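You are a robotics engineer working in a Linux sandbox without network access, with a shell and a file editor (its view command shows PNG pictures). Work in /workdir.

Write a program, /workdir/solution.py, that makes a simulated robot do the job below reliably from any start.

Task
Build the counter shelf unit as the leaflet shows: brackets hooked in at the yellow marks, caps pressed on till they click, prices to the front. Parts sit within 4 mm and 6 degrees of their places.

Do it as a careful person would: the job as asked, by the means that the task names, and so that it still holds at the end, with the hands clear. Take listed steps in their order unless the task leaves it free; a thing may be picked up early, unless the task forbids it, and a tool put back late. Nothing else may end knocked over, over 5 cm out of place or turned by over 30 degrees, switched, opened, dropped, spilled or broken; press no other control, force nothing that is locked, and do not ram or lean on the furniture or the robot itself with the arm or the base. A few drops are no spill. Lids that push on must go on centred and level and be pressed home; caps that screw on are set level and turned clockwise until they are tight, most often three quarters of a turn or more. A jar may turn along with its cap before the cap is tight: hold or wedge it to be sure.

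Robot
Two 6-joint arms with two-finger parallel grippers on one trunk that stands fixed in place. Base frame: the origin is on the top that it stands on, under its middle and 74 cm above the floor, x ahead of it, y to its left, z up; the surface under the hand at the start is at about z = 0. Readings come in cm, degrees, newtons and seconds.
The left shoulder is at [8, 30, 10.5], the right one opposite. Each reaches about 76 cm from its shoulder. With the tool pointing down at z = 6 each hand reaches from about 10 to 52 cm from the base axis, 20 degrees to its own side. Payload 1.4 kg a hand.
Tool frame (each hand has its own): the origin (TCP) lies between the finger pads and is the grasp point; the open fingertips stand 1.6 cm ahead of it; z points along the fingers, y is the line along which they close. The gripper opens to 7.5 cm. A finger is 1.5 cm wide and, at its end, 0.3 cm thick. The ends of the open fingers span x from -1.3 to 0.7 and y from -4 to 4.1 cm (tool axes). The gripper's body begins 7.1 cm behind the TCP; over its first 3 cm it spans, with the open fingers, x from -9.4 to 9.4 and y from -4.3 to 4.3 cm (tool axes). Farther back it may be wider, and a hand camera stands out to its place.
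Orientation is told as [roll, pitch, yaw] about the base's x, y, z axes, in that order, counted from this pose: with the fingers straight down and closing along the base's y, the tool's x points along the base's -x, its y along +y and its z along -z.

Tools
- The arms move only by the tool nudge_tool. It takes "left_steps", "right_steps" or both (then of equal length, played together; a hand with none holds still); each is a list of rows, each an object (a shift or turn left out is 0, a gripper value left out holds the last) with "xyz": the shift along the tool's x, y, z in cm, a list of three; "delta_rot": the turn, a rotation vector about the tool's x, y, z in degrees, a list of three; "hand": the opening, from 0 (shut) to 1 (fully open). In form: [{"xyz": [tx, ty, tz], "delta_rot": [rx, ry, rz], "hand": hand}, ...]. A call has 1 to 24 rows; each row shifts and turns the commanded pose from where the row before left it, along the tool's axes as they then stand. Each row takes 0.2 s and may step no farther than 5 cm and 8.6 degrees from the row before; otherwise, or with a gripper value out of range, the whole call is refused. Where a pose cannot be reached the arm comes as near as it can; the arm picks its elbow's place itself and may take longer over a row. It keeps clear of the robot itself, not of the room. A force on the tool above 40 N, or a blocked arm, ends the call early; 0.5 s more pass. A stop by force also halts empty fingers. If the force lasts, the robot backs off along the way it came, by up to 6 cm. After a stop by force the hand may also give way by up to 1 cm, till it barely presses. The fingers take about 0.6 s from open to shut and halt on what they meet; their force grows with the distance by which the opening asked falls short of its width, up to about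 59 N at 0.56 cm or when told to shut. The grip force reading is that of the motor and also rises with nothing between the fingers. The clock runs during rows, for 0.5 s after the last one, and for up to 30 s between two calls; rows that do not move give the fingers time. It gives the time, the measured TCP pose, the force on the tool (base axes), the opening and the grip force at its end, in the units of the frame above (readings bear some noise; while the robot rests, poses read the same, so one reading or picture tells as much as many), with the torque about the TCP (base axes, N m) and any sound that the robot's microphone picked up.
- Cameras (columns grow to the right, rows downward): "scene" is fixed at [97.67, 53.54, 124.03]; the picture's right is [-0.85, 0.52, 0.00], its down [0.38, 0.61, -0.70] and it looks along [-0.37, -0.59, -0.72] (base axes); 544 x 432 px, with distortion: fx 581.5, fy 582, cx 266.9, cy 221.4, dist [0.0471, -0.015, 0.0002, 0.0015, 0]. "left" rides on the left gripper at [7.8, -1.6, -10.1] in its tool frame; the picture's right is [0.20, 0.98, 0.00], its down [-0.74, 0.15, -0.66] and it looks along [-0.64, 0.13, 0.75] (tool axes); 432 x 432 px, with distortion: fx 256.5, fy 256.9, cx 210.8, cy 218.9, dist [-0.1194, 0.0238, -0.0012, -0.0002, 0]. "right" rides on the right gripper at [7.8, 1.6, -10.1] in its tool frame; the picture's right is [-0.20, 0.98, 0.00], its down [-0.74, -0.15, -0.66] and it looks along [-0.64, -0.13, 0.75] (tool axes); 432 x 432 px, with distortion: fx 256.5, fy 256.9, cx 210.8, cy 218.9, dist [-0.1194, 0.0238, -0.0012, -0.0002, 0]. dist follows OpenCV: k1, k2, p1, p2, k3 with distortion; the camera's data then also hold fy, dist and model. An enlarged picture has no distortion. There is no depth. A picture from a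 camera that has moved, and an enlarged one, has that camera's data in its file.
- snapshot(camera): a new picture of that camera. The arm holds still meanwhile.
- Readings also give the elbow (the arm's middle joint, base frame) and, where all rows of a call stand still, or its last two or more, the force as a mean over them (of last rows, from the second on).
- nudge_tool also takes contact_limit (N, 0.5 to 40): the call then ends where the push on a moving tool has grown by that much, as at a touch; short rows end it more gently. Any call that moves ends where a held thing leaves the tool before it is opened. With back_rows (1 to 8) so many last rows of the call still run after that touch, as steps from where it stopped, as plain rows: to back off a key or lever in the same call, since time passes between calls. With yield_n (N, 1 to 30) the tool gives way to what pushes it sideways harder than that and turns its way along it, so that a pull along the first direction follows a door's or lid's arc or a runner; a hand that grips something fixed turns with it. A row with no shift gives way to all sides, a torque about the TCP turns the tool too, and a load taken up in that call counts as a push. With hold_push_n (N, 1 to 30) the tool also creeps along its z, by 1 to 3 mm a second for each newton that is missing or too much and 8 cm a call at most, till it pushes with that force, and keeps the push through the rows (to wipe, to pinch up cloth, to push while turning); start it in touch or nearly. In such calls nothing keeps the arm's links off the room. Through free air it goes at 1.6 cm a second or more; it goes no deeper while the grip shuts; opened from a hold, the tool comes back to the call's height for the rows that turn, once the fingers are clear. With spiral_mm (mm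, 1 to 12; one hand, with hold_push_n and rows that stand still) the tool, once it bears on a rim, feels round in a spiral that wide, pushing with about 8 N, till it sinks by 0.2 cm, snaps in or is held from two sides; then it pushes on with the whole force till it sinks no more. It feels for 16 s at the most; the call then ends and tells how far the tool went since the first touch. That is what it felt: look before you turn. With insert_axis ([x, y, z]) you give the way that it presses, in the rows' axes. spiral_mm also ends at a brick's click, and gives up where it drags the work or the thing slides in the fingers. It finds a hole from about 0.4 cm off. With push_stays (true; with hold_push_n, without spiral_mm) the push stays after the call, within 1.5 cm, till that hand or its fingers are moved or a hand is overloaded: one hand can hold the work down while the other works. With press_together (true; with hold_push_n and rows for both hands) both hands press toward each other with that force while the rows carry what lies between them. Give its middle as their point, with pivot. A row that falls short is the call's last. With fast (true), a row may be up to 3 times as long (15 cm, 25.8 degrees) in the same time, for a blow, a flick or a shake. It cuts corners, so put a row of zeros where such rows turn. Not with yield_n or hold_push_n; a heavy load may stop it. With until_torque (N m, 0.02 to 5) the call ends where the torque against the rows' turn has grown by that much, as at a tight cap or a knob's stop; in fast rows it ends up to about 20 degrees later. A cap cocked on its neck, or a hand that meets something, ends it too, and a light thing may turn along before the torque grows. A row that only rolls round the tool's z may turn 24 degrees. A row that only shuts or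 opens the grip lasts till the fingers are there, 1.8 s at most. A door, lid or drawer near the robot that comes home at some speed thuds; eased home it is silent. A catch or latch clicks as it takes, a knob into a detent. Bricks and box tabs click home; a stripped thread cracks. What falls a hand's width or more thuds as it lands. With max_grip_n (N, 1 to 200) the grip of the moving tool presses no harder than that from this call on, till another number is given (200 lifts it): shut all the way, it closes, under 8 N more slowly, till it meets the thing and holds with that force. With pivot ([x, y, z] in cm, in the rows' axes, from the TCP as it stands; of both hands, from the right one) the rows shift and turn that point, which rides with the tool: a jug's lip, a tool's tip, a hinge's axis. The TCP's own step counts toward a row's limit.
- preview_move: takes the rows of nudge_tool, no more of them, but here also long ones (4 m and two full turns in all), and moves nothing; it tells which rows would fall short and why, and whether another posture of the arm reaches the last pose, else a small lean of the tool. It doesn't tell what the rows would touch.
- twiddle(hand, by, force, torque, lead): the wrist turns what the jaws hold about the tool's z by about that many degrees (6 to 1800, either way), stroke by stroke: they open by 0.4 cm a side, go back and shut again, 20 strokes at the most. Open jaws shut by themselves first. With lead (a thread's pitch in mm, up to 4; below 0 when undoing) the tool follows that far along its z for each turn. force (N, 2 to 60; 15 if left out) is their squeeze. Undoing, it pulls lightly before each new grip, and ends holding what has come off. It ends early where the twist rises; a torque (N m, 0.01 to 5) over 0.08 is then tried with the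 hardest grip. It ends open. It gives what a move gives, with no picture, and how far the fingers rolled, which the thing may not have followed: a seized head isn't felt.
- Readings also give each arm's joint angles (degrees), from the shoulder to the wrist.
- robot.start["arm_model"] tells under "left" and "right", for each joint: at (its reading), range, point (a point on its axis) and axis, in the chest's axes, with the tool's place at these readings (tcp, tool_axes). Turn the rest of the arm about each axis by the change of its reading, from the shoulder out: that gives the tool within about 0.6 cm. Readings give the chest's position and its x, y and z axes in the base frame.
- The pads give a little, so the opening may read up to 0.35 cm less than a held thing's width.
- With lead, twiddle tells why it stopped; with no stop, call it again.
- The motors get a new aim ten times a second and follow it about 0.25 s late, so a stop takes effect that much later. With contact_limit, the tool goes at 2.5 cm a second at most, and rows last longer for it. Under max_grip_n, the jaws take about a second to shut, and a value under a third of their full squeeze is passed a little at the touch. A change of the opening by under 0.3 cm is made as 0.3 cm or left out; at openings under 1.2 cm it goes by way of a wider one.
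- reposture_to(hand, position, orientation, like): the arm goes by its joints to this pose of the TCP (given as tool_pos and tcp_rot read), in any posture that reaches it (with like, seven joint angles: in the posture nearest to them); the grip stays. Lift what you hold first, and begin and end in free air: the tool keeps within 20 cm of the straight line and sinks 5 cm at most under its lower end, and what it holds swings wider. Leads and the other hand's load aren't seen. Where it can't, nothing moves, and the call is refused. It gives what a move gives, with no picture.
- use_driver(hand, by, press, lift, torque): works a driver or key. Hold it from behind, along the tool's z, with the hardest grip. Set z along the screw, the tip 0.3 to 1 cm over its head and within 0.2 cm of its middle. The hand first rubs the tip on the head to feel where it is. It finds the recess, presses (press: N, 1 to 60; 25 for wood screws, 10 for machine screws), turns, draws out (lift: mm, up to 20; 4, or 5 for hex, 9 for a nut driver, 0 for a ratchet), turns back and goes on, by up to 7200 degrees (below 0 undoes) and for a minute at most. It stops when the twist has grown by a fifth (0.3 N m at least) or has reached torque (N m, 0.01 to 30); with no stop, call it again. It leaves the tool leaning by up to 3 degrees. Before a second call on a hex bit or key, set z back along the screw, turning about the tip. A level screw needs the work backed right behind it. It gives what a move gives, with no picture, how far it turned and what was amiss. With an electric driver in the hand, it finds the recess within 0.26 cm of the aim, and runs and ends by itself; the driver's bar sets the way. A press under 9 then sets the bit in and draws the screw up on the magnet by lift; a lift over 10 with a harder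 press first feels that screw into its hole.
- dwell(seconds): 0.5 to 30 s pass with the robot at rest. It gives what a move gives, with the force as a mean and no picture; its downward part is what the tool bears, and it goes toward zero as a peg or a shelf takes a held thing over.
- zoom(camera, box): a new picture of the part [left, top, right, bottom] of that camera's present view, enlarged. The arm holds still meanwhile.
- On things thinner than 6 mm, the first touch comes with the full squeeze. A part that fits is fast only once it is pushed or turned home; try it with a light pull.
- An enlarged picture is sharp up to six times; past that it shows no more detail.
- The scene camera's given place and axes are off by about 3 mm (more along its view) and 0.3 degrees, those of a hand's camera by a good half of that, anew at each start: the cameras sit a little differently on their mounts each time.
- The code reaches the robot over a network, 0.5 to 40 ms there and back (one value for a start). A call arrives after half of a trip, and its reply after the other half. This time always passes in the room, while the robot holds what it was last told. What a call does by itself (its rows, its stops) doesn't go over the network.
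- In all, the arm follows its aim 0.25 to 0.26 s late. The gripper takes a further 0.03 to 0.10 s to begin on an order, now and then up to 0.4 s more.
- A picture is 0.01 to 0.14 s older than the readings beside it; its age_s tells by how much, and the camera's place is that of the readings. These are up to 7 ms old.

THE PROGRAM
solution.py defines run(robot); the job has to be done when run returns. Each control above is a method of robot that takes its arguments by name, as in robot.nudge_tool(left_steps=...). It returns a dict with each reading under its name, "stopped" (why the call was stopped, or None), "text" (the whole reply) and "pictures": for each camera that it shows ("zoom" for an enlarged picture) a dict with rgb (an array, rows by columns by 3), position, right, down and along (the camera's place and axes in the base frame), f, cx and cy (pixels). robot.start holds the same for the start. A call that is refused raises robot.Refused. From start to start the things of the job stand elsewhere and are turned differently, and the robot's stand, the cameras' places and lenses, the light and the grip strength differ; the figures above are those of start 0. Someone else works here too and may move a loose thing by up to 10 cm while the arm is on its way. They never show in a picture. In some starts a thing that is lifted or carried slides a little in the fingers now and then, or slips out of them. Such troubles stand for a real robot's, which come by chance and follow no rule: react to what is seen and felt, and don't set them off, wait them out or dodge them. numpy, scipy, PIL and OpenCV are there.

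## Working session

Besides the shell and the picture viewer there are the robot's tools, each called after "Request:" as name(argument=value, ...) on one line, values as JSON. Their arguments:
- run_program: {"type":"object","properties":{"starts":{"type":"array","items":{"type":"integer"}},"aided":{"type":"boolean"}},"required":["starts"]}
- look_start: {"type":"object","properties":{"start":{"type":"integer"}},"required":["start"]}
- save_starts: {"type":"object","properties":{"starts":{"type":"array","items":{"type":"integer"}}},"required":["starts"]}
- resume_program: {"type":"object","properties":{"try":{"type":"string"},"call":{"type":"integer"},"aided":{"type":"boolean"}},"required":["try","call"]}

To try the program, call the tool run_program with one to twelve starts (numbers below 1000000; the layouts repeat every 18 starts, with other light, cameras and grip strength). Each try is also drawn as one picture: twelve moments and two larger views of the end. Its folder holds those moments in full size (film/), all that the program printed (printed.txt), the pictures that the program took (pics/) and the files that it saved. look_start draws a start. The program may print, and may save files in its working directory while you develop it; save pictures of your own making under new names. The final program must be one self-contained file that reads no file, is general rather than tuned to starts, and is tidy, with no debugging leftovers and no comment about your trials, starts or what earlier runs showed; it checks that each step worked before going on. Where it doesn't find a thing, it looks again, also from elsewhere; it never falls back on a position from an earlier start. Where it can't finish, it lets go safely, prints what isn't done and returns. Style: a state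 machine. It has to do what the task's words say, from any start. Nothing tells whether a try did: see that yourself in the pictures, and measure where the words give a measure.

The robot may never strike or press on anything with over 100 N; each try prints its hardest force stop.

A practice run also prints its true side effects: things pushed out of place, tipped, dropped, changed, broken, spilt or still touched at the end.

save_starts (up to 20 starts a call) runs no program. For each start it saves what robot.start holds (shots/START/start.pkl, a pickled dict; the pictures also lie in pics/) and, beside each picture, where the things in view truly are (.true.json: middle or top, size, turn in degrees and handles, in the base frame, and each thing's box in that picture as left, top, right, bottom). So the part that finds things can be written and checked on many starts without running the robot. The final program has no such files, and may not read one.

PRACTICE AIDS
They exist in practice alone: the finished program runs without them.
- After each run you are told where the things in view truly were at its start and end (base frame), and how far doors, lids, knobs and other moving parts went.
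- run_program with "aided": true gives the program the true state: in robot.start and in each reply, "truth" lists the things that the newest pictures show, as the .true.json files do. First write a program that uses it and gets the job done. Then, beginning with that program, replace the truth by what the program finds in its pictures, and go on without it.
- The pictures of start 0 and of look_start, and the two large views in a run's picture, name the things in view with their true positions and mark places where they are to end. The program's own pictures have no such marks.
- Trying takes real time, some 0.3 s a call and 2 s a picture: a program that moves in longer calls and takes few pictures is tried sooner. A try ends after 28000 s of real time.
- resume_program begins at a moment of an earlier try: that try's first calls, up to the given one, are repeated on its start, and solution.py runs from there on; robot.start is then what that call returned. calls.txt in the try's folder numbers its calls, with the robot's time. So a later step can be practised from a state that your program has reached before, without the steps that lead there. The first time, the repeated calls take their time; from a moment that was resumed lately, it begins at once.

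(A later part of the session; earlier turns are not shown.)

```bash
cd /workdir && cat src/00_head.py src/10_arm.py src/20_shape.py src/25_parts.py
```

```text
"""Builds the counter shelf unit: uprights, back panels, caps, then brackets, shelf and price rail twice."""
import copy
import itertools

import cv2
import numpy as np
from scipy.ndimage import grey_erosion
from scipy.spatial import ConvexHull
from scipy.spatial.distance import cdist
from scipy.spatial.transform import Rotation

RNG = np.random.default_rng(1)


# ---------------------------------------------------------------- geometry (cm, degrees, 4 x 4 poses)

def at(x=0.0, y=0.0, z=0.0):
    T = np.eye(4)
    T[:3, 3] = x, y, z
    return T


def turn(axis, degrees):
    """Turn about axis 0, 1 or 2; an array of angles gives an array of poses."""
    a = np.radians(degrees)
    i, j = (axis + 1) % 3, (axis + 2) % 3
    T = np.zeros(np.shape(a) + (4, 4))
    T[..., 3, 3] = T[..., axis, axis] = 1
    T[..., i, i] = T[..., j, j] = np.cos(a)
    T[..., j, i], T[..., i, j] = np.sin(a), -np.sin(a)
    return T


def screw(step):
    """The pose of a six-vector: rotation vector, then shift."""
    T = at(*step[3:])
    T[:3, :3] = cv2.Rodrigues(np.radians(np.array(step[:3], float)))[0]
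    return T


def unscrew(T):
    return np.r_[Rotation.from_matrix(T[:3, :3]).as_rotvec(degrees=True), T[:3, 3]]


def inv(T):
    return np.linalg.inv(T)


def carry(T, points):
    """Points given in the pose T, seen from outside."""
    return np.asarray(points, float) @ T[:3, :3].T + T[:3, 3]


def norm(v):
    return np.sqrt(np.sum(np.square(v), axis=-1))


def unit(v):
    return v / np.maximum(norm(v), 1e-9)[..., None]


def yaw_of(T):
    return np.degrees(np.arctan2(T[1, 0], T[0, 0]))


def flat(T, z=0.0):
    return at(T[0, 3], T[1, 3], z) @ turn(2, yaw_of(T))


def between(A, B, share):
    return A @ screw(share * unscrew(inv(A) @ B))


def axes_pose(position, x, y, z):
    u, _, v = np.linalg.svd(np.array([x, y, z], float).T)
    T = at(*position)
    T[:3, :3] = u @ v
    return T


DOWN = turn(1, 180)
UP = np.array([0, 0, 1.0])


# ---------------------------------------------------------------- the arms

SIDE = {'right': -1, 'left': 1}
OTHER = {'right': 'left', 'left': 'right'}
AXES = (2, 1, 1, 1, 0, 2)
LINKS = (at(), at(2), at(z=26.4), at(-6, 0, 24.5), at(z=7.4), at())
TCP = at(4.4, 0, 16.63)
LOW = np.array([-148, -88, 22, -88, -88, -118.0])
HIGH = np.array([148, 118, 175, 88, 88, 118.0])
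MASSES = ((1, 1.3, (0, 0, 13)), (2, 0.95, (-5, 0, 12)), (3, 0.46, (-5, 0, 6)), (4, 0.37, (0, 0, 0)), (5, 0.7, (0, 0, 7)))
HAND_CAMERA = {hand: axes_pose((7.77, -1.61 * s, -10.1), (0.2029 * s, 0.9792, 0), (-0.7385, 0.153 * s, -0.6567),
                               (-0.643, 0.1332 * s, 0.7542)) for hand, s in SIDE.items()}


def mount(hand):
    return at(6, 30 * SIDE[hand], 10.5)


def link_poses(q, hand):
    """Poses of the six links and of the tool, for one posture or an array of them."""
    poses, T = [], mount(hand)
    for i in range(6):
        T = T @ LINKS[i] @ turn(AXES[i], q[..., i])
        poses.append(T)
    return poses + [T @ TCP]


def tool_pose(q, hand):
    return link_poses(q, hand)[6]


def posture(T, hand):
    """Joint angles for tool poses. What is too far away gets an elbow angle beyond its limit."""
    wrist = (T @ inv(TCP))[..., :3, 3] - mount(hand)[:3, 3]
    swing = np.degrees(np.arctan2(wrist[..., 1], wrist[..., 0]))
    R = turn(2, -swing) @ T
    pitch = (np.arctan2(R[..., 0, 2], R[..., 2, 2]) + np.pi / 4) % (2 * np.pi) - np.pi / 4
    out = norm(wrist[..., :2]) - 2 - 7.4 * np.sin(pitch)
    up = wrist[..., 2] - 7.4 * np.cos(pitch)
    upper, fore = 26.4, np.hypot(6, 24.5)
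    bend = np.arccos(np.clip((out ** 2 + up ** 2 - upper ** 2 - fore ** 2) / (2 * upper * fore), -1, 1))
    shoulder = np.arctan2(out, up) - np.arctan2(fore * np.sin(bend), upper + fore * np.cos(bend))
    elbow = bend + np.arctan2(6, 24.5)
    return np.degrees(np.stack([np.radians(swing), shoulder, elbow, pitch - shoulder - elbow,
                                np.arcsin(np.clip(-R[..., 1, 2], -1, 1)), np.arctan2(R[..., 1, 0], R[..., 1, 1])], -1))


def joint_margin(q):
    """Degrees left to the nearest joint limit; a wrist close to the first joint's axis counts as one."""
    a, b, c = np.moveaxis(np.radians(np.cumsum(q[..., 1:4], -1)), -1, 0)
    out = 2 + 26.4 * np.sin(a) + 24.5 * np.sin(b) - 6 * np.cos(b) + 7.4 * np.sin(c)
    return np.minimum(np.minimum(q - LOW, HIGH - q).min(-1), 3 * (out - 2.5))


def joint_twists(poses):
    """How the tool moves for a degree of each joint: turn (radians) and shift about the origin, 6 x 6."""
    axes = np.array([poses[i][:3, AXES[i]] for i in range(6)])
    points = np.array([poses[i][:3, 3] for i in range(6)])
    return np.radians(np.c_[axes, np.cross(points, axes)].T)


def weight_torques(poses):
    """Torque of the arm's own weight about each joint, N m."""
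    torques = np.zeros(6)
    for link, mass, centre in MASSES:
        x = carry(poses[link], centre)
        for i in range(link + 1):
            lever, axis = x - poses[i][:3, 3], poses[i][:3, AXES[i]]
            torques[i] += 0.0981 * mass * (lever[0] * axis[1] - lever[1] * axis[0])
    return torques


def beads(a, b, radius, count):
    return np.c_[np.linspace(a, b, count), np.full(count, radius)]


FINGER = np.r_[[(0.3, 0.15, 1.3, 0.35), (-0.25, 0.15, 1.3, 0.35), (0.3, 0.3, 0.5, 0.42), (-0.75, 0.3, 0.5, 0.42)],
               beads((0.2, 0.45, -0.5), (-1.4, 0.45, -0.5), 0.55, 3), beads((0, 0.7, -1.8), (-2.2, 0.7, -1.8), 0.75, 3),
               beads((-0.2, 1.1, -3.6), (-3.7, 1.1, -3.6), 1.05, 3), beads((-0.4, 1.5, -5.6), (-8.4, 1.5, -6.3), 1.25, 5)]


def arm_balls(hand, opening):
    """Balls (centre, radius) that fill each link, and the gripper at this opening; the fingers' come last."""
    side = -SIDE[hand]
    gripper = [beads((-1, 0.3 * side, -11.7), (6.3, 1.3 * side, -11.2), 0.8, 7), [(8.4, 1.7 * side, -10.9, 1.55), (-8.6, 0, -9.6, 1.6)]]
    gripper += [beads((x, -3.4, -7.6), (x, 3.4, -7.6), 1.35, 4) for x in (-8.4, -5.7, -3, -0.4)]
    gripper += [(FINGER + (0, opening / 2, 0, 0)) * (1, s, 1, 1) for s in (-1, 1)]
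    return {1: np.r_[[(0, 0, 0, 4.6)], beads((0, 0, 5), (0, 0, 21), 3.2, 7), beads((0, -1, 26.4), (0, 1, 26.4), 3.8, 2)],
            2: np.r_[beads((-3.5, 0, 0.5), (-6.5, 0, 1.5), 3.7, 2), beads((-6, 0, 5), (-6, 0, 20), 3.0, 7),
                     beads((-6, -1, 24.5), (-6, 1, 24.5), 3.4, 2)],
            3: np.r_[[(0, 0, 2.5, 3.3), (-3.5, 0, 3.5, 2.5)], beads((-4.5, 0, 7.4), (-7.2, 0, 7.4), 3.3, 2)],
            4: beads((0, 0, -0.5), (0, 0, 6), 3.1, 4),
            6: np.concatenate(gripper)}


def hand_balls(hand, opening):
    """Balls that fill the wrist and the gripper, in the tool's axes."""
    return np.r_[beads((-4.4, 0, -10), (-4.4, 0, -17), 3.1, 4), arm_balls(hand, opening)[6]]


def place_balls(balls, poses):
    """Centres and radii of the balls of all links, for one posture or an array of them."""
    centres = [b[:, :3] @ np.swapaxes(poses[k][..., :3, :3], -1, -2) + poses[k][..., None, :3, 3] for k, b in balls.items()]
    return np.concatenate(centres, -2), np.concatenate([b[:, 3] for b in balls.values()])


# ---------------------------------------------------------------- shapes of things

def box(x, y, z):
    return np.array(list(itertools.product(x, y, z)), float)


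def prism(outline, axis, span):
    """A convex outline drawn out along an axis."""
    return np.concatenate([np.insert(np.array(outline, float), axis, v, axis=1) for v in span])


def ring(radius, z, count=24):
    a = np.arange(count) * 2 * np.pi / count
    return np.c_[radius * np.cos(a), radius * np.sin(a), np.full(count, z)]


class Shape:
    """A union of convex solids, with points along its outer edges and round its painted marks."""
    STEP = 0.1

    def __init__(self, solids, marks=(), blocks=None):
        self.corners = np.concatenate(solids)
        self.low, self.high = self.corners.min(0), self.corners.max(0)
        self.middle = (self.low + self.high) / 2
        self.bounds = box(*zip(self.low, self.high))
        self.blocks = [(s.min(0), s.max(0)) for s in blocks or solids]
        self.extent = box(*zip(np.min(self.blocks, (0, 1)), np.max(self.blocks, (0, 1))))
        self.planes = [np.unique(ConvexHull(s).equations.round(5), axis=0) for s in solids]
        edges = [edge for s, planes in zip(solids, self.planes) for edge in self.edges_of(s, planes)]
        edges += [(a, b, face, face) for outline, face in marks for a, b in zip(outline, np.roll(outline, 1, 0))]
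        rows = []
        for number, (a, b, first, second) in enumerate(edges):
            count = max(int(norm(b - a) / self.STEP), 1)
            k = np.arange(count)
            rows.append(np.c_[a + np.outer((k + 0.5) / count, b - a), np.tile(np.r_[unit(b - a), first, second, number], (count, 1)),
                              k - count // 2, (np.minimum(k, count - 1 - k) + 0.5) * norm(b - a) / count])
        rows = np.concatenate(rows)
        points, first, second = rows[:, :3], rows[:, 6:9], rows[:, 9:12]
        blunt = (first * second).sum(1)[:, None]
        buried = np.zeros(len(rows), bool)
        for face, other in ((first, second), (second, first)):
            buried |= self.contains(points + 0.03 * unit(other - blunt * face) - 0.002 * face)
        rows = rows[~buried | (blunt[:, 0] > 0.9999)]
        self.points, self.tangents, self.faces = rows[:, :3], rows[:, 3:6], rows[:, 6:12].reshape(-1, 2, 3)
        self.edge, self.rank, self.inset = rows[:, 12].astype(int), rows[:, 13].astype(int), rows[:, 14]
        blunt = (self.faces[:, 0] * self.faces[:, 1]).sum(1)
        self.rounded = (blunt > 0.85) & (blunt < 0.9999)
        self.outward = unit(self.faces.sum(1))

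    @staticmethod
    def edges_of(corners, planes):
        on = np.abs(corners @ planes[:, :3].T + planes[:, 3]) < 1e-3
        for i, j in zip(*np.nonzero(np.triu(on.astype(int) @ on.T, 1) == 2)):
            yield (corners[i], corners[j], *planes[on[i] & on[j], :3])

    def contains(self, points):
        return np.any([(points @ p[:, :3].T + p[:, 3]).max(1) < 1e-4 for p in self.planes], axis=0)

    def distance(self, points):
        """How far points lie outside the shape's blocks."""
        outs = [np.maximum(low - points, points - high) for low, high in self.blocks]
        return np.min([norm(out.clip(0)) + out.max(-1).clip(None, 0) for out in outs], axis=0)

    def hides(self, eye, points):
        """Which of the points this shape hides from the eye (all in the shape's own axes)."""
        rays = points - eye + 1e-9
        a, b = (self.low - eye) / rays, (self.high - eye) / rays
        near = np.flatnonzero(np.minimum(a, b).max(1).clip(0) < np.maximum(a, b).min(1).clip(None, 1))
        hidden = np.zeros(len(points), bool)
        for planes in self.planes:
            if not len(near):
                break
            slope = rays[near] @ planes[:, :3].T + 1e-12
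            t = -(planes[:, :3] @ eye + planes[:, 3]) / slope
            hit = np.where(slope < 0, t, 0).max(1) < np.where(slope > 0, t, 1).min(1)
            hidden[near[hit]] = True
            near = near[~hit]
        return hidden

    def facing(self, eye):
        """Edge points on the eye's side; of rounded surfaces, only those on the outline."""
        front = np.einsum('nkc,nc->nk', self.faces, eye - self.points) > 0
        return np.where(self.rounded, front[:, 0] != front[:, 1], front.any(1))


def mirrored(outline):
    return [(s * a, b) for s in (-1, 1) for a, b in outline]


def base_shape():
    y, z, socket = (-13.46, 13.46), (0, 5.06), (-7.68, -4.72)
    ridge = [box((-8.48, socket[0]), y, z), box((socket[1], -4), y, z), box(socket, y, (0, 4.8))]
    ridge += [box(socket, span, z) for span in ((y[0], -12.59), (-9.41, 9.41), (12.59, y[1]))]
    plate = box((-4, 8.48), y, (0, 2.53))
    return Shape([plate] + ridge, blocks=[plate, box((-8.5, -4), y, z)])


def upright_shape():
    y, z = (-1.4, 1.4), (0, 26)
    spigot = np.r_[ring(0.445, 26), ring(0.445, 26.75), ring(0.3, 26.9)]
    marks = [(np.array([(1.3, s * a, h + b) for a, b in ((0.47, 0), (1.12, 0), (1.12, 1.88), (0.47, 1.88))]), np.eye(3)[0])
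             for s in (-1, 1) for h in (6.56, 9.56, 18.56, 21.56)]
    return Shape([box((-0.56, 1.3), y, z), box((-1.3, -0.96), y, z), box((-0.96, -0.56), (-0.7, 0.7), z), spigot], marks,
                 [box((-1.3, 1.3), y, z), spigot])


def bracket_shape():
    y = (-0.15, 0.15)
    solids = [prism([(0, 0), (9, 0), (9, -1.54), (1.9, -5.2), (0, -5.2)], 1, y),
              box((9, 11.06), y, (-1.54, 0)), box((10.58, 11.06), y, (0, 0.6))]
    for z in (0, -3):
        head = [(-0.39, 0), (-0.88, 0), (-1.03, -0.15), (-1.03, -1.17), (-0.85, -1.36), (-0.53, -1.36), (-0.39, -1.05)]
        solids += [box((-0.39, 0), y, (z - 0.66, z)), prism(np.add(head, (0, z)), 1, y)]
    return Shape(solids, blocks=[box((-1, 4), y, (-5.2, 0)), box((4, 7), y, (-3.8, 0)), box((7, 11), y, (-2, 0)), solids[2]])


def shelf_shape():
    plate = box((-5.1, 5.1), (-12.4, 12.4), (0, 0.24))
    lip = prism([(4.85, 0.24), (5.1, 0.24), (5.1, 2.3), (5.0, 2.45), (4.95, 2.45), (4.85, 2.3)], 1, (-12.15, 12.15))
    return Shape([plate, lip] + [box((-5.1, 5.1), (s * 12.15, s * 12.4), (0.24, 2.44)) for s in (-1, 1)])


def tray_shape():
    solids = [box((-1.6, 11.56), (-13.24, 13.75), (0, 0.49)), box((9.57, 11.37), (-13.04, 2.95), (0.49, 4.2)),
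              box((-0.8, 3.2), (-13.04, 2.95), (0.49, 1.28))]
    cheeks = [box((9.57, 11.37), 1.16 - 4.2 * k + s * np.array((0.24, 0.6)), (4.2, 5)) for k in range(4) for s in (-1, 1)]
    return Shape(solids + cheeks, blocks=solids)


# Each part has its front towards x. The rack holds uprights, panels and rails, the tray brackets, the board shelves.
SHAPES = {
    'base': base_shape(),
    'upright': upright_shape(),
    'panel': Shape([prism(mirrored([(9.9, 0), (10.2, 0.3), (10.2, 6.7), (9.9, 7)]), 0, (-0.15, 0.15))]),
    'cap': Shape([np.r_[ring(1.47, 0), ring(1.47, 1.43)]]),
    'bracket': bracket_shape(),
    'shelf': shelf_shape(),
    'rail': Shape([box((-0.46, 0.46), (-11.79, 11.79), (-2.6, 0))]),
    'rack': Shape([box((-12.5, 12.5), (-10.53, 5.66), (0, 2)), box((-12.5, 12.5), (5.66, 10.68), (0, 4))]),
    'tray': tray_shape(),
    'board': Shape([box((-13, 13), (-12.25, 12.25), (0, 0.55))]),
    'leaflet': Shape([prism([(0, 0), (-16, 26), (-16.5, 25.7), (-0.7, 0)], 1, (-21.5, 21.5))],
                     blocks=[box((-20, 0.5 - 2 * k), (-22, 22), (0, 3.3 * k + 3.3)) for k in range(8)]),
    'pole': Shape([box((-30, x), (-y, y), (0, z)) for x, y, z in ((5.5, 5.5, 5), (3.5, 4, 12), (1, 3, 18), (-1, 3, 90))]),
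    'mount': Shape([box((-3.8, 3.8), (-10, 10), (0, 0.5))], blocks=[box((-3.8, 3.8), (-11, 11), (0, 6.5))]),
    'cloth': Shape([box((-15, 15), (0, 30), (0, 11))]),
    'wall': Shape([box((-5, 0), (-150, 150), (0, 100)), box((0, 32), (-150, 150), (58, 100))]),
}
WEIGHTS = {'upright': 2.0, 'panel': 0.5, 'cap': 0.1, 'bracket': 0.4, 'shelf': 1.0, 'rail': 0.3}  # newtons
HOMES = {'upright 1': ('rack', at(2, 8.28, 0.4)), 'upright 2': ('rack', at(-8, 8.28, 0.4)),
         **{f'panel {k + 1}': ('rack', at(0, -2.24 - 3.3 * k, 0.4) @ turn(2, 90)) for k in range(3)},
         **{f'rail {k + 1}': ('rack', at(0, 1.08 + 3.2 * k, 2.98) @ turn(2, 90)) for k in range(2)},
         **{f'bracket {k + 1}': ('tray', at(0, 1.16 - 4.2 * k, 5.8)) for k in range(4)}}


def kind_of(name):
    return name.split()[0]


def shape_of(name):
    return SHAPES[kind_of(name)]
```

```bash
cd /workdir && cat src/30_world.py src/40_vision.py src/50_plan.py
```

```text
# ---------------------------------------------------------------- what is known of the world

def spread(tilt, yaw, across, up):
    return np.array([tilt, tilt, yaw, across, across, up], float)


def body_twists(T):
    """How a body moves for a unit of each of its own six steps: turn (radians) and shift about the origin."""
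    turns = np.radians(T[:3, :3].T)
    return np.block([[turns, np.cross(T[:3, 3], turns)], [np.zeros((3, 3)), T[:3, :3].T]]).T


def joint_error_terms(q, hand):
    """What the joints' true angles owe to their zeros, to bending under weight and to backlash, 6 x 14."""
    torques = weight_torques(link_poses(q, hand))
    return np.c_[np.eye(6), np.diag(torques)[:, 1:5], np.diag(np.tanh(torques / 0.05))[:, 1:5]]


JOINT_ERROR = np.r_[np.zeros(6), 0.05, 0.04, 0.38, 0.45, [0.2] * 4]
JOINT_ERROR_SPREAD = np.r_[0.8, 0.6, 0.6, 1.6, 1.8, 2.6, 0.03, 0.04, 0.15, 0.25, [0.1] * 4]
PLAY = np.array([0.17, 0.15, 0.15, 0.25, 0.25, 0.3])


class World:
    """One Kalman filter over the things' poses, the cameras' mounts and the arms' joint errors."""

    def __init__(self):
        self.value, self.slot, self.parent = {}, {}, {}
        self.cov = np.zeros((0, 0))
        self.joints, self.opening = {}, {}

    def put(self, name, value, sigma, parent=None):
        """Take up a value, forgetting what was known of it."""
        if name not in self.slot:
            self.slot[name] = slice(len(self.cov), len(self.cov) + len(sigma))
            self.cov = np.pad(self.cov, (0, len(sigma)))
        slot = self.slot[name]
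        self.value[name], self.parent[name] = np.array(value, float), parent
        self.cov[slot], self.cov[:, slot] = 0, 0
        self.loosen(name, sigma)

    def loosen(self, name, sigma, about=None):
        """Add doubt, in the thing's own axes or in those of another pose."""
        root = np.diag(sigma) if about is None else np.linalg.solve(body_twists(self.pose(name)), body_twists(about) * sigma)
        self.cov[self.slot[name], self.slot[name]] += root @ root.T

    def fade(self, name, keep, sigma):
        """Let a zero-mean unknown keep only that share of its value."""
        slot = self.slot[name]
        self.value[name] = self.value[name] * keep
        self.cov[slot] *= keep
        self.cov[:, slot] *= keep
        self.loosen(name, sigma * np.sqrt(1 - keep ** 2))

    def swap(self, first, second):
        for table in (self.value, self.slot, self.parent):
            table[first], table[second] = table[second], table[first]

    def shift(self, step):
        for name, slot in self.slot.items():
            value = self.value[name]
            self.value[name] = value @ screw(step[slot]) if value.ndim == 2 else value + step[slot]

    def things(self):
        return [name for name in self.value if kind_of(name) in SHAPES]

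    def held_by(self, hand):
        return [name for name in self.things() if self.parent[name] == hand]

    def true_joints(self, hand, read):
        return read + joint_error_terms(read, hand) @ self.value[hand + ' error'] + self.value[hand + ' play']

    def frame(self, name):
        """The pose of a thing, tool or camera, and its twist for a unit of each unknown."""
        twists = np.zeros((6, len(self.cov)))
        if name is None:
            return np.eye(4), twists
        if name in SIDE:
            poses = link_poses(self.true_joints(name, self.joints[name]), name)
            twists[:, self.slot[name + ' play']] = joint_twists(poses)
            twists[:, self.slot[name + ' error']] = joint_twists(poses) @ joint_error_terms(self.joints[name], name)
            return poses[6], twists
        T, twists = self.frame(self.parent[name])
        T = T @ self.value[name]
        twists[:, self.slot[name]] = body_twists(T)
        return T, twists

    def pose(self, name):
        if name in SIDE:
            return tool_pose(self.true_joints(name, self.joints[name]), name)
        return np.eye(4) if name is None else self.pose(self.parent[name]) @ self.value[name]

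    def arm(self, hand):
        """Centres and radii of the balls that fill an arm."""
        return place_balls(arm_balls(hand, self.opening[hand]), link_poses(self.true_joints(hand, self.joints[hand]), hand))

    def hidden(self, eye, points):
        """Which points a thing or an arm hides from the eye."""
        hidden = np.zeros(len(points), bool)
        for name in self.things():
            back = inv(self.pose(name))
            hidden[~hidden] = shape_of(name).hides(carry(back, eye), carry(back, points[~hidden]))
        for hand in self.joints:
            centres, radii = self.arm(hand)
            apart = norm(centres - eye) > 6
            centres, radii, rays = centres[apart] - eye, radii[apart], points[~hidden] - eye
            along = unit(rays) @ centres.T
            hit = (norm(centres) ** 2 - along ** 2 < radii ** 2) & (along > 0) & (along < norm(rays)[:, None])
            hidden[~hidden] = hit.any(1)
        return hidden


# ---------------------------------------------------------------- fitting shapes to pictures

class View:
    """A picture, with the lens that took it."""

    def __init__(self, camera, picture):
        self.camera, self.rgb = camera, picture['rgb']
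        self.image = cv2.GaussianBlur(self.rgb.astype(np.float32), (0, 0), 0.7)
        self.size = np.array(self.rgb.shape[1::-1])
        self.focal = np.array([picture['f'], picture.get('fy', picture['f'])])
        self.centre = np.array([picture['cx'], picture['cy']])
        self.dist = np.zeros(5) if picture.get('dist') is None else np.array(picture['dist'])
        smooth = cv2.blur(self.image, (1, 7))
        self.grain = max(np.median(norm(smooth[:, 2:] - smooth[:, :-2])) / 2, 0.15)

    def pixels(self, points):
        """Pixels of points in the camera's axes; far outside the picture for what lies out of sight."""
        flat = points[..., :2] / np.maximum(points[..., 2:], 1e-3)
        x, y = np.moveaxis(flat.clip(-3, 3), -1, 0)
        k1, k2, p1, p2, k3 = self.dist
        r = x * x + y * y
        scale = np.where(r < 1.6 * norm(self.size / 2 / self.focal) ** 2, 1 + r * (k1 + r * (k2 + r * k3)), 1)
        return np.stack([x * scale + 2 * p1 * x * y + p2 * (r + 2 * x * x),
                         y * scale + 2 * p2 * x * y + p1 * (r + 2 * y * y)], -1) * self.focal + self.centre

    def shows(self, pixels, rim=4):
        return ((pixels > rim) & (pixels < self.size - 1 - rim)).all(-1)

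    def colours(self, pixels):
        pixels = pixels.astype(np.float32)
        return cv2.remap(self.image, pixels[..., 0], pixels[..., 1], cv2.INTER_LINEAR, borderMode=cv2.BORDER_REPLICATE)

    def steps_across(self, pixels, normals, reach):
        """The clearest steps of colour along each normal: their offsets in pixels and their weights."""
        offsets = np.arange(-reach - 2, reach + 3)
        line = pixels[:, None] + offsets[:, None] * normals[:, None]
        along = (normals[:, ::-1] * (1, -1))[:, None]
        profile = np.mean([self.colours(line + t * along) for t in (-3, -1.5, 0, 1.5, 3)], axis=0)
        slope = norm(profile[:, 2:] - profile[:, :-2]) / 2
        before, here, after = slope[:, :-2], slope[:, 1:-1], slope[:, 2:]
        strength = np.maximum(here - 2.5 * self.grain, 0) * ((here > before) & (here >= after))
        weights = strength / (strength + 2 * self.grain + 0.01 * profile[:, 2:-2].mean(2))
        places = offsets[2:-2] + (0.5 * (after - before) / np.maximum(2 * here - before - after, 1e-6)).clip(-1, 1)
        best = np.argsort(-weights, axis=1)[:, :min(2 + reach // 5, 8)]
        return np.take_along_axis(places, best, 1), np.take_along_axis(weights, best, 1)


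class Outline:
    """The visible edge points of some things in a view, and how far each moves across its edge per unknown."""

    def __init__(self, world, view, names, spacing=6):
        camera, camera_twists = world.frame(view.camera)
        eye, back, rows, self.twists = camera[:3, 3], inv(camera), [], []
        for number, name in enumerate(names):
            shape, (T, twists) = shape_of(name), world.frame(name)
            k = np.flatnonzero(shape.facing(carry(inv(T), eye)))
            pixels = view.pixels(carry(back @ T, shape.points[k]))
            run = view.pixels(carry(back @ T, shape.points[k] + Shape.STEP * shape.tangents[k])) - pixels
            stride = 2 ** np.round(np.log2(spacing / (norm(run) + 1e-3))).clip(0, 8)
            long_enough = (shape.inset[k] * norm(run) / Shape.STEP > 2) | name.startswith('cap')
            keep = view.shows(pixels) & (shape.rank[k] % stride == 0) & long_enough
            k = k[keep]
            rows.append(np.c_[carry(T, shape.points[k]), carry(T, shape.points[k] + 0.02 * shape.outward[k]), pixels[keep],
                              unit(run[keep])[:, ::-1] * (1, -1), np.full(len(k), number), shape.edge[k]])
            self.twists.append(twists - camera_twists)
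        rows = np.concatenate(rows)
        rows = rows[~world.hidden(eye, rows[:, 3:6])]
        self.points, self.pixels, self.normals = rows[:, :3], rows[:, 6:8], rows[:, 8:10]
        self.owner, self.edge = rows[:, 10].astype(int), rows[:, 11].astype(int)
        self.pull = np.stack([((view.pixels(carry(back, self.points + 0.01 * e)) - self.pixels) * self.normals).sum(1) / 0.01
                              for e in np.eye(3)], 1)
        moments = np.c_[np.cross(self.points, self.pull), self.pull]
        self.slopes = np.concatenate([moments[self.owner == n] @ twists for n, twists in enumerate(self.twists)])
        _, which, counts = np.unique(self.owner * 10000 + self.edge, return_inverse=True, return_counts=True)
        self.blur = np.hypot(1.0, 0.025 * norm(self.pull))
        self.variance = 0.3 ** 2 + (0.2 ** 2 + (0.015 * norm(self.pull)) ** 2) * np.maximum(counts[which] / 2, 1)


def fit(world, views, names, starts=32):
    """Fit the things' edges to the views, and give the share of their points that met an edge."""
    before = dict(world.value)
    values, vectors = np.linalg.eigh(world.cov)
    root = vectors * np.sqrt(values.clip(0))
    state = np.zeros(len(root))
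    for stage in range(3):
        outlines = [(view, Outline(world, view, names, 6 if stage else 10)) for view in views]
        outlines = [(view, o) for view, o in outlines if len(o.points)]
        if sum(len(o.points) for _, o in outlines) < 8:
            return 0.0
        slopes, blur, variance = (np.concatenate([getattr(o, key) for _, o in outlines]) for key in ('slopes', 'blur', 'variance'))
        slopes = slopes @ root
        values, basis = np.linalg.eigh(slopes.T @ (slopes / variance[:, None]))
        basis = basis[:, values >= min(0.01, values.max())]
        slopes = slopes @ basis
        doubt = np.percentile(norm(slopes), 80)
        reach = int(np.clip(3 * doubt + 3, 5, (90, 10, 5)[stage]))
        places, weights = map(np.concatenate, zip(*[view.steps_across(o.pixels, o.normals, reach) for view, o in outlines]))
        origin = basis.T @ state
        count = (starts, 4, 1)[stage]
        steps = RNG.normal(size=(count, len(origin))) * (np.arange(count) > 3)[:, None]
        widths = reach / 3 * 0.5 ** (np.arange(count) % 4)
        for shrink in (1, 1, 0.7, 0.5, 0.35, 0.25, 0.15, 0.1, 0, 0, 0):
            width = np.maximum(widths[:, None] * shrink, blur)
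            misses = places - (steps @ slopes.T)[..., None]
            nearness = weights * np.exp(-0.5 * (misses / width[..., None]) ** 2)
            match = nearness.max(2)
            aims = places[np.arange(len(places)), nearness.argmax(2)]
            trust = match / (match + 0.25) / (variance * width / blur)
            info = (slopes.T * trust[:, None]) @ slopes + np.eye(len(origin))
            steps = np.linalg.solve(info, ((trust * aims) @ slopes - origin)[..., None])[..., 0]
        best = np.argmax(match.mean(1) * min(len(places), 300) - 0.5 * ((steps + origin) ** 2).sum(1))
        state = state + basis @ steps[best]
        world.value = dict(before)
        world.shift(root @ state)
    gain = root @ basis
    world.cov = world.cov - gain @ (np.eye(len(origin)) - np.linalg.inv(info[best])) @ gain.T
    return (match[best] > 0.15).sum() / (len(places) + 4)


def recognise(world, views, names, doubt=lambda size: None, sizes=(0,), need=0.7):
    """Fit with growing doubt till the edges are met. The world takes the best fit, if that meets the needed share."""
    before, best = (world.value, world.cov), None
    for size in sizes:
        world.value, world.cov = dict(before[0]), before[1].copy()
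        doubt(size)
        share = fit(world, views, names)
        if share >= need:
            best, need = (world.value, world.cov), share + 0.05
        if share > 0.87:
            break
    world.value, world.cov = best or before
    return best is not None


# ---------------------------------------------------------------- keeping clear

def fill_with_balls(shape, T):
    """Balls that fill a shape in the pose T."""
    balls = []
    for low, high in shape.blocks:
        radius = (high - low).min() / 2
        rows = [np.linspace(a + radius, b - radius, int((b - a - 2 * radius) / 1.8 + 1.99)) for a, b in zip(low, high)]
        balls += [(*centre, radius) for centre in carry(T, box(*rows))]
    return np.array(balls)


class Space:
    """The room as one arm meets it, with what that hand carries. Alone, it meets only the other arm's shoulder."""

    def __init__(self, world, hand, opening=None, ignore=(), alone=False, floor=0):
        self.hand, self.floor = hand, floor
        self.balls = arm_balls(hand, world.opening[hand] if opening is None else opening)
        self.balls[6][:, 3] -= (1 - norm(self.balls[6][:, :3]) / 10).clip(0, 0.8)  # the fingertips need less room
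        names = [name for name in world.things() if name not in ignore]
        load = [fill_with_balls(shape_of(name), world.value[name]) for name in names if world.parent[name] == hand]
        self.balls[6] = np.concatenate([self.balls[6]] + load)
        self.things = [(shape_of(name), world.pose(name)) for name in names if world.parent[name] != hand]
        centres, radii = world.arm(OTHER[hand])
        self.other = (centres[:1], radii[:1] + 2) if alone else (centres, radii + (radii > 2))

    def clearance(self, q, enough=2.5):
        """The least gap, up to enough, for each of the postures; three degrees to a joint's limit count as a cm."""
        q = np.atleast_2d(q)
        centres, radii = place_balls(self.balls, link_poses(q, self.hand))
        gaps = np.minimum(centres[..., 2] - radii - self.floor, enough)
        lows, highs = np.moveaxis(centres, 2, 0) - radii - enough, np.moveaxis(centres, 2, 0) + radii + enough

        def close_to(points, margin=0):
            return np.nonzero(((lows < points.max(0)[:, None, None] + margin) & (highs > points.min(0)[:, None, None] - margin)).all(0))

        for shape, T in self.things:
            near = close_to(carry(T, shape.extent))
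            if len(near[0]):
                gaps[near] = np.minimum(gaps[near], shape.distance(carry(inv(T), centres[near])) - radii[near[1]])
        near = close_to(self.other[0], self.other[1].max())
        if len(near[0]):
            gaps[near] = np.minimum(gaps[near], (cdist(centres[near], self.other[0]) - self.other[1]).min(1) - radii[near[1]])
        upper, gripper = len(self.balls[1]), len(self.balls[6])
        own = norm(centres[:, :upper:2, None] - centres[:, None, -gripper:]) - radii[:upper:2, None] - radii[-gripper:]
        return np.minimum.reduce([gaps[:, 2:].min(1), own.min((1, 2)) - 0.5, joint_margin(q) / 3])

    def room(self, ways, enough=2.5):
        """The least gap along each of the ways; a way is a row of tool poses."""
        q = posture(ways, self.hand)
        gaps = np.minimum(joint_margin(q).min(-1) / 3, enough)
        for k in range(q.shape[-2]):
            live = gaps > 0
            if live.any():
                gaps[live] = np.minimum(gaps[live], self.clearance(q[live][:, k], enough))
        return gaps

    def way_out(self, T, length=5.0):
        """The end of the clearest straight way back from the tool pose T."""
        back, side = -T[:3, 2], T[:3, 0]
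        directions = unit(np.array([back, back + UP, UP] + [back + share * side for share in (-2, -1, -0.5, 0.5, 1, 2)]))
        shares = np.linspace(0.1, 1, 8)
        ways = np.array([[at(*d * length * share) @ T for share in shares] for d in directions])
        gaps = self.clearance(posture(ways, self.hand).reshape(-1, 6)).reshape(len(ways), -1)
        return ways[np.argmax(gaps.min(1).round(1) + 0.3 * gaps[:, -1].round(1) + 0.1 * gaps.mean(1)), -1]

    def route(self, start, goal, wanted=2.5):
        """Postures from start to goal with straight, clear ways between them, or None."""
        ends = np.array([start, goal])
        at_ends = self.clearance(ends) - 0.15

        def advance(a, b):
            way = np.linspace(a, b, int(np.abs(b - a).max() / 2) + 2)
            need = np.minimum((at_ends + 0.04 * np.abs(way[:, None] - ends).max(2)).min(1), wanted)
            for k in range(0, len(way), 16):
                blocked = np.flatnonzero(self.clearance(way[k:k + 16], wanted) < need[k:k + 16])
                if len(blocked):
                    return way[max(k + blocked[0] - 2, 0)], False
            return b, True

        if advance(start, goal)[1]:
            return [start, goal]
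        trees = [[(start, None)], [(goal, None)]]
        for attempt in range(1200):
            aim = (ends[attempt // 2 % 2] + RNG.normal(size=6) * RNG.choice([10, 25, 50])).clip(LOW + 6, HIGH - 6)
            for tree in trees[::1 if attempt % 2 else -1]:
                node = min(tree, key=lambda n: norm(n[0] - aim))
                aim, arrived = advance(node[0], aim)
                if not arrived and norm(aim - node[0]) < 1:
                    break
                tree.append((aim, node))
            if arrived:
                break
        else:
            return None
        path = []
        for node in (trees[1][-1][1], trees[0][-1]):
            while node:
                path.append(node[0])
                node = node[1]
            path.reverse()
        for _ in range(60):
            if len(path) < 3:
                break
            i, j = sorted(RNG.choice(len(path) - 1, 2, replace=False))
            a, b = (path[k] + RNG.random() * (path[k + 1] - path[k]) for k in (i, j))
            if advance(a, b)[1]:
                path[i + 1:j + 1] = [a, b]
        return path


def postures_to_see(world, hand, target, distance):
    """Free postures in which the hand's camera has the target in view at about that distance."""
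    q = RNG.uniform(LOW + 12, HIGH - 12, (60000, 6))
    q[:, 0] = posture(at(*target), hand)[0] + RNG.uniform(-45, 45, len(q))
    seen = inv(tool_pose(q, hand) @ HAND_CAMERA[hand])[:, :3] @ np.r_[target, 1]
    aimed = unit(seen) @ (0, -0.3, 0.954) > 0.96
    q = q[aimed][np.argsort(np.abs(norm(seen[aimed]) - distance))[:150]]
    gaps = Space(world, hand).clearance(q, 4)
    return q[gaps > gaps.max() - 0.7]
```

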